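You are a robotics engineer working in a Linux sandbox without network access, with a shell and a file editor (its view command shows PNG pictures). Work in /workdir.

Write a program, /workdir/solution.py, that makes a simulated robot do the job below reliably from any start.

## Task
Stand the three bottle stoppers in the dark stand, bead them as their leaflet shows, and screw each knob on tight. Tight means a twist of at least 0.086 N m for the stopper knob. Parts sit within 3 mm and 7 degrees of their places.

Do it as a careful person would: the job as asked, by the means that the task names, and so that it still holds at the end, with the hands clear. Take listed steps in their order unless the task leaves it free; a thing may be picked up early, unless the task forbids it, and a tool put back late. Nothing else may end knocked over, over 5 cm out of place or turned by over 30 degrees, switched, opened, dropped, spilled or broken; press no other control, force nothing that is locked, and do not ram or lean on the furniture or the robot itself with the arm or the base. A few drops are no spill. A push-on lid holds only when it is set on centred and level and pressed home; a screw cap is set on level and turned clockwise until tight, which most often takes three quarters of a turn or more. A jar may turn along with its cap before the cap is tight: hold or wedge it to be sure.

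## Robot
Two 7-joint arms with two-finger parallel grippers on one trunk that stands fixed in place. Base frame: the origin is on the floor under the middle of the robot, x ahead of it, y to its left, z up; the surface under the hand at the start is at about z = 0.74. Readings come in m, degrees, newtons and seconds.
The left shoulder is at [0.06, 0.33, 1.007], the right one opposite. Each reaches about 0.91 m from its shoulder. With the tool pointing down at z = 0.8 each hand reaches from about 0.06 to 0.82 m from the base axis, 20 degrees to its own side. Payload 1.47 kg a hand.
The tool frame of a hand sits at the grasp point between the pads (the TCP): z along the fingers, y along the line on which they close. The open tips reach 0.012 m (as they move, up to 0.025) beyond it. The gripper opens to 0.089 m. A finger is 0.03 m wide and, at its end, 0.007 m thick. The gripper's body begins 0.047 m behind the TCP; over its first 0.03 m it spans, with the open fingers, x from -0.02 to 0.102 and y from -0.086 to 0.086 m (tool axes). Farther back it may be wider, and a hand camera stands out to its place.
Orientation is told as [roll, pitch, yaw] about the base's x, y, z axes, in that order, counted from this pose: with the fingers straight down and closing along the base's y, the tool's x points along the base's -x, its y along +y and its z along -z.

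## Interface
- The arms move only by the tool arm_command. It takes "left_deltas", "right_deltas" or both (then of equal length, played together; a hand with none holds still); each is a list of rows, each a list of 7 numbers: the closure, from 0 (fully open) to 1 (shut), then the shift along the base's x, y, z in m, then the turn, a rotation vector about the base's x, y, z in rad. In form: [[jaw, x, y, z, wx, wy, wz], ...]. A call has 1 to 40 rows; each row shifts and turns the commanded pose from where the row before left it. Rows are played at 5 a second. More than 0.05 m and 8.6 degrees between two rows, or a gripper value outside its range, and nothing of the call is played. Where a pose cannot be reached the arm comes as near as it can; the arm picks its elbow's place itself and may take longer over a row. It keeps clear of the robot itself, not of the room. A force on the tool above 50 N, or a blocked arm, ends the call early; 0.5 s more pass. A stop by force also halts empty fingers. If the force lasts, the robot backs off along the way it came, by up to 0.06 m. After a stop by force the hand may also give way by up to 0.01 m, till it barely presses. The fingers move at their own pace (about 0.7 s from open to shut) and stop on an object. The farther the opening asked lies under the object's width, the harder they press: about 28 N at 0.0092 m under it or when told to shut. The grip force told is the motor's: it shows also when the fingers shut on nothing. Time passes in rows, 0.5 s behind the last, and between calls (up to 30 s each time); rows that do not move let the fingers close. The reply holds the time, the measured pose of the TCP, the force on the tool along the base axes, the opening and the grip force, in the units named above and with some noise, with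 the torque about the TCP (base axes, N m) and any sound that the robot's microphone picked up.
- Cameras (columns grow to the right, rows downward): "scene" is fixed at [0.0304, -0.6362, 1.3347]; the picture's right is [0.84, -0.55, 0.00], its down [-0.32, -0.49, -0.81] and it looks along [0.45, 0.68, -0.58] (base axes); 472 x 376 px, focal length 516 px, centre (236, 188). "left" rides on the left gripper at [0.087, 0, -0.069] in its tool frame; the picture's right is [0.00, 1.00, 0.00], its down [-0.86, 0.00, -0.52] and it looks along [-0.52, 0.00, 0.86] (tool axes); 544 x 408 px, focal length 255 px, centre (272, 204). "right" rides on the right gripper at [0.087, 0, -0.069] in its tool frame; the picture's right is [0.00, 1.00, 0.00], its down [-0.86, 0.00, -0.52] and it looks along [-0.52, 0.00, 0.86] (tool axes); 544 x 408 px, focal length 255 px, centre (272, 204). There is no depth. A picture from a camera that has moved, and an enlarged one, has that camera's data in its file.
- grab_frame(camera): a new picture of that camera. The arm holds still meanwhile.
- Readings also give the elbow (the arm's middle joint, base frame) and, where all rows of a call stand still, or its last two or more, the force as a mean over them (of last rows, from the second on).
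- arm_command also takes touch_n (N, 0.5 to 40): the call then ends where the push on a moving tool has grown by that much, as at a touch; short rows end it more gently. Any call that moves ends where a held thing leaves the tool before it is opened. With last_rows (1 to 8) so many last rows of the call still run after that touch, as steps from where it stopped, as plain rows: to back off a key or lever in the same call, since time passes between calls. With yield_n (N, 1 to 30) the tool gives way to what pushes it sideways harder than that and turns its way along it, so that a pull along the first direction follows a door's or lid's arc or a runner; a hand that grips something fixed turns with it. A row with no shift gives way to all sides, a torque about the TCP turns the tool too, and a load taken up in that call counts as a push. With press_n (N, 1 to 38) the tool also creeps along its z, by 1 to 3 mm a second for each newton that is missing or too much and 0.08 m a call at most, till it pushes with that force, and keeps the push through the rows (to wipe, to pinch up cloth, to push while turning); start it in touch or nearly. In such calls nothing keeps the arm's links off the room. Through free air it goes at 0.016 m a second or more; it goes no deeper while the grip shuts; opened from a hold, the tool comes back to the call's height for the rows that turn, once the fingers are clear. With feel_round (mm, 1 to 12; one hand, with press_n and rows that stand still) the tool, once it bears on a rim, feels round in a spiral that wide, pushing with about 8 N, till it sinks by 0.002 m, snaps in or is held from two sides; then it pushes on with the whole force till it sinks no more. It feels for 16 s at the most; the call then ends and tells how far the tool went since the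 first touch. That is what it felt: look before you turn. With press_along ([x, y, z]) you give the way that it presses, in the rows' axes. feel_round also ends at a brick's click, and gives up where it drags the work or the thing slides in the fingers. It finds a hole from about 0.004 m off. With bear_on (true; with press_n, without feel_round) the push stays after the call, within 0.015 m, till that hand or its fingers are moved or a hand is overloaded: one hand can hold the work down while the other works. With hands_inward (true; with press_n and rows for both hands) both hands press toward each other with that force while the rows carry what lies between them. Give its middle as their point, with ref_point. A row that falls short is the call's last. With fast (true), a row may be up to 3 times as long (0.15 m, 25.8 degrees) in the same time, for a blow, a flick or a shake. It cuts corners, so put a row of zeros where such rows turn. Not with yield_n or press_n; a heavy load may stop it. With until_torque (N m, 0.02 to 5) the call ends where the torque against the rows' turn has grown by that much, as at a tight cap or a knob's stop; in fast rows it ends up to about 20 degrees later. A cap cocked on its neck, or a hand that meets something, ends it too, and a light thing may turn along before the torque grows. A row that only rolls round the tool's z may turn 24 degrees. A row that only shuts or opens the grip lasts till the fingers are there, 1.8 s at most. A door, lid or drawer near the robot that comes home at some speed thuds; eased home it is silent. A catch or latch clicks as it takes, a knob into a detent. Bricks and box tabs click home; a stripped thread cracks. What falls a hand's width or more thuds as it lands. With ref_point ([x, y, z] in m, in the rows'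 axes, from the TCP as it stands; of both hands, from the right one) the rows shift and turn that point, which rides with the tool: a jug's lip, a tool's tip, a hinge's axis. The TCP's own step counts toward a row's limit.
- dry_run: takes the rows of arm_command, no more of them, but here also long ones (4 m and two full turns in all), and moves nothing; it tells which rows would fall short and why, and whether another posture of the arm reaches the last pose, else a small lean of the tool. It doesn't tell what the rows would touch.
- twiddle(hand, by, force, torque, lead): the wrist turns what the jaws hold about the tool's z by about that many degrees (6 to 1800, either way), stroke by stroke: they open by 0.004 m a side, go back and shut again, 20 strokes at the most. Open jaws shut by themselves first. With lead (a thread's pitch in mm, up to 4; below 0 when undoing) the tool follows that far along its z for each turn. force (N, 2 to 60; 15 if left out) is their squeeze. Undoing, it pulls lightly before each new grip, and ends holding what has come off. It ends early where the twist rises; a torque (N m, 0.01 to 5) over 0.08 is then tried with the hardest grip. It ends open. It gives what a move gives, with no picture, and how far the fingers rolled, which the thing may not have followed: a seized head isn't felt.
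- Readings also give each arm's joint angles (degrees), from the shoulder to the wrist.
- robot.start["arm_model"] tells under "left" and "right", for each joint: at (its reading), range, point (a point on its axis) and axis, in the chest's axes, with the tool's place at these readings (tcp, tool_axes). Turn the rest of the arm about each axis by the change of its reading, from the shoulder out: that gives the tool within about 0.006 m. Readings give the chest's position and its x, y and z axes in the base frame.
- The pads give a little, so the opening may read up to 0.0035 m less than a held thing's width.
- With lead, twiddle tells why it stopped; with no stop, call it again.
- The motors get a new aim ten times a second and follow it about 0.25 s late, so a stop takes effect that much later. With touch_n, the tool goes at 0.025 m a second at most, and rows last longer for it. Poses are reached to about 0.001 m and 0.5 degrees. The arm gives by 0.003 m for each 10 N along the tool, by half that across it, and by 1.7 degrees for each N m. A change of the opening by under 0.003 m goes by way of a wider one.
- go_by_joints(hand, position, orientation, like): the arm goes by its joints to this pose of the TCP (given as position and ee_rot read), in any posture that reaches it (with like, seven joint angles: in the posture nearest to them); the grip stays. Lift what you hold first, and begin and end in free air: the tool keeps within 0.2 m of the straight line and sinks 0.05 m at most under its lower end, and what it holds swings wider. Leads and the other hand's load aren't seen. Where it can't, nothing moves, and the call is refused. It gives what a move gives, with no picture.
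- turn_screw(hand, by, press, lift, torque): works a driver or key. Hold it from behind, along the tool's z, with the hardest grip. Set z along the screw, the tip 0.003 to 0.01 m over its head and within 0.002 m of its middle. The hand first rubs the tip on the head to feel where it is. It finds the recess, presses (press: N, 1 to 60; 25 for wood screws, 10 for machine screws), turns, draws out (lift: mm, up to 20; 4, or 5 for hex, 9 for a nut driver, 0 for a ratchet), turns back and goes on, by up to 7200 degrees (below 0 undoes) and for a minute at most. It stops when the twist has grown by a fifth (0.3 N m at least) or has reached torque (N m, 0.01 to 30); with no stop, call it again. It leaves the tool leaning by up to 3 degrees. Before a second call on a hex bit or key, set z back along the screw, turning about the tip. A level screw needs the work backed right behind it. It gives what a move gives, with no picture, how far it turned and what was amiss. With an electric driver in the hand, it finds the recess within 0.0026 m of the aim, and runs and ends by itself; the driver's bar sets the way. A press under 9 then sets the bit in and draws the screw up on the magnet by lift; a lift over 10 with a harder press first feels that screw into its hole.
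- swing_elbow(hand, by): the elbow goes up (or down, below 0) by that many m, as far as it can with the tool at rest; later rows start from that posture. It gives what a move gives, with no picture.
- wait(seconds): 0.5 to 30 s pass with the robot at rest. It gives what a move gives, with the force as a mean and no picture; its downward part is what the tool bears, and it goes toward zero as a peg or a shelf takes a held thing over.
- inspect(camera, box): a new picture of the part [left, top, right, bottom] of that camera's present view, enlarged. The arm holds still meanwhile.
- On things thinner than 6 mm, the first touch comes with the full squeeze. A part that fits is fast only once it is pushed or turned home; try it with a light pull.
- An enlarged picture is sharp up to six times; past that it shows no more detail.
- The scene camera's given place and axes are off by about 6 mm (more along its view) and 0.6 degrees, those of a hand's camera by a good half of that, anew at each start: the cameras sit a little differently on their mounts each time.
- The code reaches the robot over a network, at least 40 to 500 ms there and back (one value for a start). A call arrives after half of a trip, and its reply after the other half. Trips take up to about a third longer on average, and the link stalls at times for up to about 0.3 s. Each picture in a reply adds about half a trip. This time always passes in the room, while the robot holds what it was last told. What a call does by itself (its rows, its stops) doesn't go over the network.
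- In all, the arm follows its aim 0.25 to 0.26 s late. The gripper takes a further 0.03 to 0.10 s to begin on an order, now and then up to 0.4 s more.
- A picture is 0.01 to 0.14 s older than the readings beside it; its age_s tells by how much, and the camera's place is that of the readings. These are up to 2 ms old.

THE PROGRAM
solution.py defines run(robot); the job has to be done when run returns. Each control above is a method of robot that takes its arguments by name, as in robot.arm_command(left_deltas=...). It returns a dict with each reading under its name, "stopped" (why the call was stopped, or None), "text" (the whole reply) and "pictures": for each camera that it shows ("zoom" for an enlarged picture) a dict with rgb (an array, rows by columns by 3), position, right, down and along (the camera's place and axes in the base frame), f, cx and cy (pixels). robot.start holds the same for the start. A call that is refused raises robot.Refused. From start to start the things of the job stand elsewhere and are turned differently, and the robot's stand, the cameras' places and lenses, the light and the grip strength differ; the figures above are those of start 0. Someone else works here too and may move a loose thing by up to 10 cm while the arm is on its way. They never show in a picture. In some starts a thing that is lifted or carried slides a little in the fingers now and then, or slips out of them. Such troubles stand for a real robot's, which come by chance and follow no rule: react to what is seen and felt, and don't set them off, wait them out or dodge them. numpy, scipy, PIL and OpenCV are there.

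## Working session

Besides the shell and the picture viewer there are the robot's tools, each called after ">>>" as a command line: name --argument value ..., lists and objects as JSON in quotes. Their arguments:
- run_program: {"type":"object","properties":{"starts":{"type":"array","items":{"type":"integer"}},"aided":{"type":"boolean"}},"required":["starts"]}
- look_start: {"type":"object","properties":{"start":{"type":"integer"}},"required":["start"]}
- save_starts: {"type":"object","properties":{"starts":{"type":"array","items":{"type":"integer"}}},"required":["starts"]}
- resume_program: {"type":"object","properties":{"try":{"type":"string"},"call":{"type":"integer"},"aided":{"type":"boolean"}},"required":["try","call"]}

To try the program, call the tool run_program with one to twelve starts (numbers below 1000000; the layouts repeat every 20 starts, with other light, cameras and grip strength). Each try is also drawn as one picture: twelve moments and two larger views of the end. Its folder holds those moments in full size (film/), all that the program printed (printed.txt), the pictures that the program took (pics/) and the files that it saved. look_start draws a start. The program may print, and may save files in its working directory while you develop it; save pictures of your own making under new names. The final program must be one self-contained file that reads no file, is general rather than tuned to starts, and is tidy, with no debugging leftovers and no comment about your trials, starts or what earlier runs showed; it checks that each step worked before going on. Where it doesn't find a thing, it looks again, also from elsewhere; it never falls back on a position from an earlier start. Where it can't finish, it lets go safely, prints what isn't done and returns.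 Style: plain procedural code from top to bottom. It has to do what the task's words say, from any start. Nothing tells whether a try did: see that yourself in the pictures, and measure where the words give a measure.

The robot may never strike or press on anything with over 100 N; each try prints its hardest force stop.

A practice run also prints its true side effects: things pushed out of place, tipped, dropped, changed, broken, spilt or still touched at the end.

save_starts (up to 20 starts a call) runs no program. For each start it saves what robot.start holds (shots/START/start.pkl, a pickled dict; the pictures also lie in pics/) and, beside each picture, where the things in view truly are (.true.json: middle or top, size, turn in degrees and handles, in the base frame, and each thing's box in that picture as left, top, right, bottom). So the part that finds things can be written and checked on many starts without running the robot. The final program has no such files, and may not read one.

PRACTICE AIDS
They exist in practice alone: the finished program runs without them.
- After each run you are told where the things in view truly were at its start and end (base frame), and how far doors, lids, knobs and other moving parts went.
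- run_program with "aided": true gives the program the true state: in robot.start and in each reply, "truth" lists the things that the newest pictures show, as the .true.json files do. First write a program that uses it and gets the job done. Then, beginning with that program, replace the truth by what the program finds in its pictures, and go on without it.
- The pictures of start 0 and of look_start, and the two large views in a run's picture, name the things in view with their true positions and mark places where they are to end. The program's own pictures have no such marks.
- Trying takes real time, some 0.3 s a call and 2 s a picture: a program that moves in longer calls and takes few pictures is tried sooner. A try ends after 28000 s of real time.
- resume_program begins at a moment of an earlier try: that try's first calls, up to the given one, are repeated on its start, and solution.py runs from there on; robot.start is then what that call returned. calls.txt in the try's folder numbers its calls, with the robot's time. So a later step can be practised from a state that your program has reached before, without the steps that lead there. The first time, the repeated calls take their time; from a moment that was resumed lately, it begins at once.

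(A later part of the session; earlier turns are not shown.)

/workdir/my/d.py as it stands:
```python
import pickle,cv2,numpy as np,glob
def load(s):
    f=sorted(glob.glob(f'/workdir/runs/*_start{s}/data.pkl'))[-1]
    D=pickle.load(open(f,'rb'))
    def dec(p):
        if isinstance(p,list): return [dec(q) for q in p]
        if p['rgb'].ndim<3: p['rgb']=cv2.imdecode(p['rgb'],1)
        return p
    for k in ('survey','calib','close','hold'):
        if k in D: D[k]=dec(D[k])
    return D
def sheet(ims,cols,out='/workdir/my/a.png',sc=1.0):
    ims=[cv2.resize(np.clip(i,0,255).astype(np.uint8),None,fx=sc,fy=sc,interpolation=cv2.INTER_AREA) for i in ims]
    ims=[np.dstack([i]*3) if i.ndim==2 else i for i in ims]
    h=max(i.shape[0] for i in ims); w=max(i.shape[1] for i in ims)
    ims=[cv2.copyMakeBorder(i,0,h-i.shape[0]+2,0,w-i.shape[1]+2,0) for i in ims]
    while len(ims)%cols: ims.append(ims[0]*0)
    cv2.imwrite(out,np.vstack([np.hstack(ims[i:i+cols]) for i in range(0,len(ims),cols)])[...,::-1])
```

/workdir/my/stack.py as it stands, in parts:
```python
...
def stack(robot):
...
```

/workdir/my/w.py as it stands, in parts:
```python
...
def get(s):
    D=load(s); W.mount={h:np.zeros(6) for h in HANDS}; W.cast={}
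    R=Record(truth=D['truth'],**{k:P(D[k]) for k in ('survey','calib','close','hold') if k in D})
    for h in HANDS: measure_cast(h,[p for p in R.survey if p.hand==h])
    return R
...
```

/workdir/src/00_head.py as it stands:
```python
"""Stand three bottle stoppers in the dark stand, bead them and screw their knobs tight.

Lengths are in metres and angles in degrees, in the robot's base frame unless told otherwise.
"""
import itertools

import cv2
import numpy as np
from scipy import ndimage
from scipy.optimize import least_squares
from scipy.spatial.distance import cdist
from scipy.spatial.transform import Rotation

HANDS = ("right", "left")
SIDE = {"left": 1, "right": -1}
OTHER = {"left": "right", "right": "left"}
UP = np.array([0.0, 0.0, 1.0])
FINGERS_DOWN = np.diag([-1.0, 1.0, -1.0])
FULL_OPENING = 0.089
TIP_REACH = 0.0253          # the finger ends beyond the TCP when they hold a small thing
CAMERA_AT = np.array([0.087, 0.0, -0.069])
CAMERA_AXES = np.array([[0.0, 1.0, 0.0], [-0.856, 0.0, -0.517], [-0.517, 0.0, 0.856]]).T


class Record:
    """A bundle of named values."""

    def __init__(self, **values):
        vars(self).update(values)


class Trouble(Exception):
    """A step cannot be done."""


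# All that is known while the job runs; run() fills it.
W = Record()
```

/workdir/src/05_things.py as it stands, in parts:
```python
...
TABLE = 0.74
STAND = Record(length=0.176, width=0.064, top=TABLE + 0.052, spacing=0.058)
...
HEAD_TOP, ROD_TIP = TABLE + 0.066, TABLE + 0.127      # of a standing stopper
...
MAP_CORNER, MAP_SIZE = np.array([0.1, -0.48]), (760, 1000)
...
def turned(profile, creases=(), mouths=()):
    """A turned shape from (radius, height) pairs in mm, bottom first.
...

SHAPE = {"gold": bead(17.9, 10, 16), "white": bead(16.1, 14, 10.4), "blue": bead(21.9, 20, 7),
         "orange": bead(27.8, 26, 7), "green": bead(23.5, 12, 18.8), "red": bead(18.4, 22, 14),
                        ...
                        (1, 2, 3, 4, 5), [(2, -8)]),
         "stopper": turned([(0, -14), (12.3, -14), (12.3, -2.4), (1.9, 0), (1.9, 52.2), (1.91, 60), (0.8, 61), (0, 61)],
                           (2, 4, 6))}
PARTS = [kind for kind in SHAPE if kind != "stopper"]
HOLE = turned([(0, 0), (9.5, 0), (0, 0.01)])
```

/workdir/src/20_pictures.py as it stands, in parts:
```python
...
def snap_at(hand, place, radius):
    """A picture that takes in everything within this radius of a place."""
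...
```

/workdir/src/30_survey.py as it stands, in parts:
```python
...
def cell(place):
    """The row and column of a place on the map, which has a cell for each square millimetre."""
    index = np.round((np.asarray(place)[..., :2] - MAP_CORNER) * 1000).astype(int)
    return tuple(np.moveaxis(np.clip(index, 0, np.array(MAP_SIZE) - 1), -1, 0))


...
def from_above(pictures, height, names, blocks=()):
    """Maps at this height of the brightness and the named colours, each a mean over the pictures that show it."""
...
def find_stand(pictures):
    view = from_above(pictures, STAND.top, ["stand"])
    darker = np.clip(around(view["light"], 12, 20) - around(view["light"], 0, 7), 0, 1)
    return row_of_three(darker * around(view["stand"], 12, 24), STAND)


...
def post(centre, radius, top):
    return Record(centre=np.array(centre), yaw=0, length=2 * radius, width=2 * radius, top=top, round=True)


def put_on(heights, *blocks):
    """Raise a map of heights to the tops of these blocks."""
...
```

```bash
cd /workdir && python - <<'E'
s=open('src/00_head.py').read()
s=s.replace('''CAMERA_AT =''','''PAD = 0.015                 # half the width of a finger
CRUISE = 0.92               # a height of the TCP at which the fingers clear the stoppers
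CAMERA_AT =''')
open('src/00_head.py','w').write(s)

s=open('src/05_things.py').read()
s=s.replace('''"stopper": turned([(0, -14), (12.3, -14), (12.3, -2.4), (1.9, 0), (1.9, 52.2), (1.91, 60), (0.8, 61), (0, 61)],
                           (2, 4, 6))}''','''"stopper": turned([(0, -14), (12.3, -14), (12.3, -2.4), (1.9, 0), *ROD], (2, 4, 5))}''')
s=s.replace('''SHAPE = {"gold"''','''# A part's origin is its middle, a stopper's the top of its head.
ROD = [(1.9, 54), (1.91, 60), (0.8, 61), (0, 61)]
SHAPE = {"gold"''')
s=s.replace('''HOLE = turned(''','''WHOLE_STOPPER = turned([(0, -59), (1.5, -59), (8.5, -24), (8.8, -14), (12.3, -14), (12.3, -2.4), (1.9, 0), *ROD], (5,))
HOLE = turned(''')
s=s.rstrip()+'''

# The beads of the leaflet, from the head of each stopper up; the stoppers from left to right.
PATTERNS = (("gold", "blue", "gold", "white"), ("white", "orange", "white"), ("green", "gold", "red", "gold"))


def extent(shape, rise):
    """How far a shape reaches from its origin in a direction that has this share along its axis."""
    rise = np.clip(rise, -1, 1)[..., None]
    return (shape.profile[:, 0] * np.sqrt(1 - rise ** 2) + shape.profile[:, 1] * rise).max(-1)


def lean(kind, axis):
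    """The angle by which a thing is off upright. A bead is the same either way up."""
    rise = axis[..., 2] if kind in ("knob", "stopper") else np.abs(axis[..., 2])
    return np.degrees(np.arccos(np.clip(rise, -1, 1)))


def stack_top(stopper):
    return HEAD_TOP + sum(SHAPE[kind].height for kind in stopper.beads)


def rod_end(stopper):
    """The shape of a stopper from its uppermost bead up."""
    if not stopper.beads:
        return SHAPE["stopper"]
    top, below = stack_top(stopper) - HEAD_TOP, SHAPE[stopper.beads[-1]]
    side = (below.profile[:-1] + [0, top - below.height / 2]) * 1000
    return turned([*side, (1.9, top * 1000 - 0.01), *ROD], (9, 11, 12))
'''
open('src/05_things.py','w').write(s)
E
cat > src/10_motion.py <<'E'


# ---------------------------------------------------------------- moving the arms

def unit(v):
    return v / max(np.linalg.norm(v), 1e-12)


def heading(angle):
    """The level unit vector at this angle from the base's x."""
    angle = np.radians(angle)
    return np.stack([np.cos(angle), np.sin(angle), 0 * angle], -1)


def bearing(v):
    return np.degrees(np.arctan2(v[..., 1], v[..., 0]))


def wrap(angle):
    return (angle + 180) % 360 - 180


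def combinations(*choices):
    """Every way to take one of each of the choices, as one array for each."""
    return np.array(list(itertools.product(*choices)), float).T


def axes(yaw, pitch=0.0):
    """Tool axes. The camera lies opposite heading(yaw); a pitch below 0 points the fingers along it."""
    return Rotation.from_euler("yz", np.stack(np.broadcast_arrays(pitch, yaw), -1), degrees=True).as_matrix() @ FINGERS_DOWN


def apply(frames, vectors):
    return (frames @ np.asarray(vectors)[..., None])[..., 0]


def note(reply):
    W.now.update(reply)
    return reply


def tool(hand):
    """The measured place and axes of a hand."""
    turn = Rotation.from_euler("xyz", W.now[hand + "_ee_rot"], degrees=True).as_matrix()
    return np.array(W.now[hand + "_position"]), turn @ FINGERS_DOWN


def opening(hand):
    return W.now[hand + "_gripper_width"]


def wrist_middle(hand, place):
    """The yaw at which the wrist is in the middle of its one turn, at this place."""
    return bearing(place - W.shoulder[hand]) + SIDE[hand] * 180


def wrist_yaw(hand, place, yaw):
    """The same yaw, counted within the one turn that the wrist has at this place."""
    middle = wrist_middle(hand, place)
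    return middle + wrap(yaw - middle)


def stretch(hand, places, frames):
    """How far the wrist is from the shoulder in these poses."""
    inward = W.shoulder[hand] - places + 0.247 * frames[..., 2]
    along = (inward * frames[..., 2]).sum(-1)
    return np.hypot(along, np.sqrt((inward ** 2).sum(-1) - along ** 2) - 0.076)


def strain(hand, places, yaws, pitches):
    """A cost for poses: none when easy, growing toward the arm's limits and infinite past them."""
    reach = stretch(hand, places, axes(yaws, pitches))
    twist = np.abs(wrap(yaws - wrist_middle(hand, places)))
    cost = 150 * np.maximum(reach - 0.6, 0) + 0.15 * np.maximum(twist - 135, 0)
    return np.where((reach < 0.635) & (twist < 162), cost, np.inf)


def command(hand, place, frame):
    """Keep a hand's commanded pose."""
    arm = W.arm[hand]
    arm.place, arm.axes = place, frame
    arm.yaw += wrap(bearing(frame[:, 1]) - 90 - arm.yaw)
    arm.pitch = -np.degrees(np.arctan2(frame[:, 2] @ heading(arm.yaw), -frame[2, 2]))


def between(start, end, step, turn):
    """Evenly spaced poses after start and up to end; a pose is (place, yaw, pitch)."""
    shift, swing = np.linalg.norm(end[0] - start[0]), np.hypot(end[1] - start[1], end[2] - start[2])
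    count = max(1, int(np.ceil(max(shift / step, swing / turn))))
    return [tuple(a + (b - a) * part / count for a, b in zip(start, end)) for part in range(1, count + 1)]


def path(hand, poses, step, turn):
    """The places, yaws and pitches on the way through poses, with a short rest at each."""
    arm = W.arm[hand]
    way = [(arm.place, arm.yaw, arm.pitch)]
    for pose in poses:
        way += between(way[-1], pose, step, turn) + [pose]
    return [np.array(values) for values in zip(*way[1:])]


def rows_to(hand, poses, step, turn):
    arm = W.arm[hand]
    places, yaws, pitches = path(hand, poses, step, turn)
    frames = Rotation.from_matrix([arm.axes, *axes(yaws, pitches)])
    turns = (frames[1:] * frames[:-1].inv()).as_rotvec()
    return np.c_[np.full(len(places), arm.jaw), np.diff([arm.place, *places], axis=0), turns].round(7).tolist()


def play(hand, rows, **options):
    """Play rows on one hand. Returns why they were stopped, or None."""
    arm = W.arm[hand]
    for first in range(0, len(rows), 40):
        batch = rows[first:first + 40]
        reply = note(W.robot.arm_command(**{hand + "_deltas": batch}, **options))
        for row in batch:
            command(hand, arm.place + row[1:4], Rotation.from_rotvec(row[4:]).as_matrix() @ arm.axes)
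        if reply["stopped"]:
            command(hand, *tool(hand))
        if arm.held and opening(hand) < arm.held.width / 2:
            arm.held = None
            raise Trouble("it slipped out of the fingers")
        if reply["stopped"]:
            return reply["stopped"]
    return None


def go(hand, *poses):
    """Move freely through poses."""
    stopped = play(hand, rows_to(hand, poses, 0.04, 8))
    if stopped:
        raise Trouble(stopped)


def shift(hand, by, step=0.02, **options):
    """Move the tool in a straight line without turning it. Returns why it was stopped, or None."""
    arm = W.arm[hand]
    return play(hand, rows_to(hand, [(arm.place + by, arm.yaw, arm.pitch)], step, 8), **options)


def settle(hand, target, point, **options):
    """Bring a point of the tool onto a target by small corrections, unless it touches something."""
    for gain in (1, 0.7, 0.7, 0.7):
        place, frame = tool(hand)
        error = target - place - frame @ point
        if np.linalg.norm(error) < 0.0004 or shift(hand, gain * error, **options):
            return


def set_fingers(hand, width):
    """Open the fingers to a width, or shut them with 0, and wait for them."""
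    arm = W.arm[hand]
    arm.jaw, arm.held = 1 - width / FULL_OPENING, None
    play(hand, [[arm.jaw, 0, 0, 0, 0, 0, 0]])
E
cat > src/40_room.py <<'E'


# ---------------------------------------------------------------- keeping clear of things

LEVELS = TABLE + np.array([0, 1, 5, 10, 13, 17, 21, 25, 30, 36, 44, 52.3, 58, 67, 80, 100, 128, 140, 170, 210, 260, 321]) / 1000


def posts(thing):
    """Upright cylinders that enclose a loose part, or a stopper with all that is on it."""
    if thing.kind == "stopper":
        return [post(thing.centre, 0.014, stack_top(thing)), post(thing.centre, 0.009, ROD_TIP + 0.01 * thing.capped)]
    shape = SHAPE[thing.kind]
    radius = shape.radius if lean(thing.kind, thing.axis) < 7 else np.hypot(*shape.profile.T).max()
    return [post(thing.centre, radius, thing.centre[2] + extent(shape, thing.axis[2]))]


def map_room(without=None):
    """For each level, map how far every cell is from the nearest thing that rises to that level."""
    things = [thing for thing in W.parts + W.stoppers if thing is not without and not thing.in_hand]
    heights = put_on(W.ground.copy(), W.stand, W.holder, *(block for thing in things for block in posts(thing)))
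    W.room = np.array([cv2.distanceTransform(np.uint8(heights < level), cv2.DIST_L2, 5) for level in LEVELS])


def room_at(points, radius=0.0):
    """How far balls of this radius about the points could move sideways before they meet something."""
    level = np.maximum(np.searchsorted(LEVELS, points[..., 2] - radius, "right") - 1, 0)
    return W.room[(level, *cell(points))] / 1000 - radius


def hand_balls(narrow, wide):
    """Balls (x, y, z, radius) in the tool frame that stand for a hand whose fingers move between two openings."""
    inner, outer = narrow / 2, wide / 2
    groups = [(np.linspace(-PAD, PAD, 7), np.linspace(inner, outer + 0.007, 4), [TIP_REACH], [0]),
              ([-PAD, PAD], [inner, outer + 0.007], [0.017, 0.009, 0, -0.008, -0.015], [0]),
              ([-0.009, 0, 0.009], [outer + 0.013], [0.017, 0.005, -0.01], [0]),
              *(([-0.012, 0, 0.012], [outer + y], [z], [0.006]) for y, z in ((0.011, -0.025), (0.03, -0.037), (0.048, -0.049))),
              ([-0.008, 0.008], [0.008, 0.026, 0.045], [-0.06, -0.08], [0.014]),
              ([-0.012, 0.012], [0.012, 0.035], [-0.105, -0.13], [0.027]),
              ([0.04, 0.065, 0.09], [0.008], [-0.086], [0.023]),
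              ([0], [0], [-0.17, -0.21, -0.25, -0.29], [0.056])]
    half = np.concatenate([combinations(*group).T for group in groups])
    return np.concatenate([half, half * [1, -1, 1, 1]])


def present_balls(hand):
    """The balls of a hand as it is now, with what it holds."""
    held = W.arm[hand].held
    balls = hand_balls(opening(hand), opening(hand))
    if held is None:
        return balls
    profile = (WHOLE_STOPPER if held.thing.kind == "stopper" else SHAPE[held.thing.kind]).profile
    return np.r_[balls, np.c_[held.centre + np.outer(profile[:, 1], held.axis), 0.6 * profile[:, 0]]]


def clearance(balls, places, frames):
    return room_at(places[..., None, :] + balls[:, :3] @ np.swapaxes(frames, -1, -2), balls[:, 3]).min(-1)


def crowding(clear, enough):
    """A cost for clearances: one for each millimetre that is missing, and infinite where there is none."""
    return np.where(clear > 0.0005, 1000 * np.maximum(enough - clear, 0), np.inf)


def route(hand, place, yaw, pitch, approach=np.zeros(3)):
    """A clear way up, across and down to where a last straight approach to a pose begins; None if there is none."""
    arm = W.arm[hand]
    yaw = wrist_yaw(hand, place, yaw)
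    ends = [(arm.place, arm.yaw, arm.pitch), (place - approach, yaw, pitch)]
    balls, ways = present_balls(hand), []
    for rise, *backs in itertools.product((0, 0.04, 0.08), (0, 0.04, 0.12), (0, 0.04, 0.12)):
        tops = [(np.r_[at[:2] - back * unit((at - W.shoulder[hand])[:2]), max(at[2], CRUISE + rise)], *angles)
                for (at, *angles), back in zip(ends, backs)]
        poses = [top for top, end in zip(tops, ends) if np.linalg.norm(top[0] - end[0]) > 0.005] + ends[1:]
        places, yaws, pitches = path(hand, poses, 0.008, 4)
        frames = axes(yaws, pitches)
        clear = clearance(balls, places, frames)
        rising = np.linalg.norm((places - arm.place)[:, :2], axis=1) < 0.003
        if (rising | ((clear > 0) & (stretch(hand, places, frames) < 0.637))).all():
            ways.append(((np.maximum(0.015 - clear, 0) ** 2).sum() + 0.001 * (rise + sum(backs)), poses))
    for _, poses in sorted(ways, key=lambda way: way[0])[:2]:
        rows = rows_to(hand, [*poses, (place, yaw, pitch)], 0.15, 25)
        if "fall short" not in W.robot.dry_run(**{hand + "_deltas": rows})["text"]:
            return poses
    return None


def go_to_best(hand, cost, places, yaws, pitches, approach=np.zeros(3)):
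    """Go to where the approach to the cheapest reachable one of these poses begins, and return its number.

    Each failed try of the present step adds more chance to the choice, so that the next one differs.
    """
    yaws, pitches = np.broadcast_arrays(yaws, pitches)
    approach = np.broadcast_to(approach, places.shape)
    cost = cost + strain(hand, places, yaws, pitches) + 0.006 * np.abs(wrist_yaw(hand, places, yaws) - W.arm[hand].yaw)
    cost = cost + W.failures * np.cos(np.radians(2 * yaws + W.random.uniform(0, 360)))
    for _ in range(12):
        best = np.argmin(cost)
        if not np.isfinite(cost[best]):
            break
        poses = route(hand, places[best], yaws[best], pitches[best], approach[best])
        if poses:
            W.arm[hand].parked = False
            go(hand, *poses)
            if np.linalg.norm(tool(hand)[0] - W.arm[hand].place) > 0.012:
                command(hand, *tool(hand))
                raise Trouble("the arm fell short")
            return best
        cost[(np.abs(wrap(yaws - yaws[best])) < 12) & (pitches == pitches[best])] = np.inf
    raise Trouble("no clear pose is in reach")


def rest_place(hand):
    return np.array([0.33, SIDE[hand] * 0.42, 1.1])


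def take_rest_posture(hand):
    """Put an arm that is high in free air into its rest posture, with the elbow up."""
    place = rest_place(hand)
    note(W.robot.go_by_joints(hand=hand, position=place.tolist(), orientation=[0, 0, 180],
                              like=[SIDE[hand] * 20, -35, 0, 125, 0, 90, 0]))
    W.arm[hand].yaw, W.arm[hand].parked = wrist_yaw(hand, place, 180), True
    command(hand, *tool(hand))


def park(hand):
    """Take an empty hand out of the way."""
    arm, place = W.arm[hand], rest_place(hand)
    if not arm.parked:
        straight_up = [(np.r_[arm.place[:2], 1.0], arm.yaw, arm.pitch), (place, wrist_yaw(hand, place, 180), 0)]
        go(hand, *(route(hand, place, 180, 0) or straight_up))
        take_rest_posture(hand)


def look(hand, place, radius, slant, yaw=None):
    """Take a picture of a place with the camera slanting by this angle, from near the given or the present yaw."""
    wish = W.arm[hand].yaw if yaw is None else wrist_yaw(hand, place, yaw)
    yaws, off_fingers, heights = combinations(wish + np.arange(0, 360, 15), (0, 15, 30), (CRUISE, CRUISE + 0.05))
    pitches = off_fingers - slant
    frames = axes(yaws, pitches)
    above = heights + (frames @ CAMERA_AT)[:, 2] - place[2]
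    lenses = place + above[:, None] * (UP - heading(yaws) * np.tan(np.radians(slant)))
    places = lenses - frames @ CAMERA_AT
    sight = room_at(place + (lenses - place)[:, None] * np.linspace(0.1, 0.8, 30)[:, None]).min(1)
    cost = crowding(clearance(present_balls(hand), places, frames), 0.02) + 1000 * np.maximum(0.016 - sight, 0)
    cost += 0.05 * np.abs(wrist_yaw(hand, places, yaws) - wish) + 0.2 * np.abs(pitches) + 60 * (heights - CRUISE)
    go_to_best(hand, cost, places, yaws, pitches)
    return snap_at(hand, place, radius)
E
```

```text
(no output)
```

```bash
cd /workdir/my && cat > s3.py <<'E'
from w import *
def find_block(image, block):
    small = cv2.resize(np.nan_to_num(image).astype(np.float32), None, fx=0.5, fy=0.5, interpolation=cv2.INTER_AREA)
    offsets = np.dstack([*(np.indices((111, 111)) - 55) * 0.002, np.zeros((111, 111))])
    best = None
    for yaw in range(0, 180, 2):
        outside = np.maximum(np.abs(offsets @ heading(yaw)) - block.length / 2, np.abs(offsets @ heading(yaw + 90)) - block.width / 2)
        inner, outer = (outside < 0)&(outside>-0.014), (outside > 0) & (outside < 0.012)
        response = cv2.filter2D(small, -1, np.float32(inner / inner.sum() - outer / outer.sum()))
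        if best is None or response.max() > best[0]:
            best=(response.max(),yaw,MAP_CORNER+np.array(np.unravel_index(response.argmax(),response.shape))*0.002+0.0005)
    return best
ims=[]
for s in (43,48,49,57,47,42,20,21,23):
    D=get(s); st=[t for t in D.truth if 'stand' in t['name']][0]; t0=time.time()
    v=from_above(D.survey,STAND.top,['stand'])['stand']; b=find_block(v,STAND); f=find_stand(D.survey)
    print(s,'%.2f'%b[0],round(wrap(2*(b[1]-st['yaw']))/2,1),(b[2]-st['centre'][:2])*1000,'holes',(f.centre-st['centre'])[:2]*1000,'%.1f'%(time.time()-t0)); ims.append(np.nan_to_num(v)[100:600,250:750]*255)
sheet(ims,5,sc=0.5)
E
python s3.py
```

```text
43 0.46 0.0 [-1.5  0.5] holes [-6.5  0. ] 7.0
48 0.40 1.0 [0.5 1.5] holes [-2. -1.] 5.6
49 0.46 0.0 [-0.5 -2.5] holes [-2.5 -2. ] 5.1
57 0.35 -1.0 [ 3.5 -2.5] holes [ 1.  -0.5] 4.7
47 0.61 1.0 [ 0.5 -1.5] holes [-0.5  0.5] 4.5
42 0.47 2.0 [ 0.5 -0.5] holes [-3.5  2.5] 4.4
20 0.48 4.0 [269.5 -53.5] holes [-4.  -1.5] 4.9
21 0.46 1.0 [ 3.5 -0.5] holes [ 1.5 -2. ] 5.1
23 0.53 1.0 [ 0.5 -3.5] holes [ 0.  -1.5] 5.1
```

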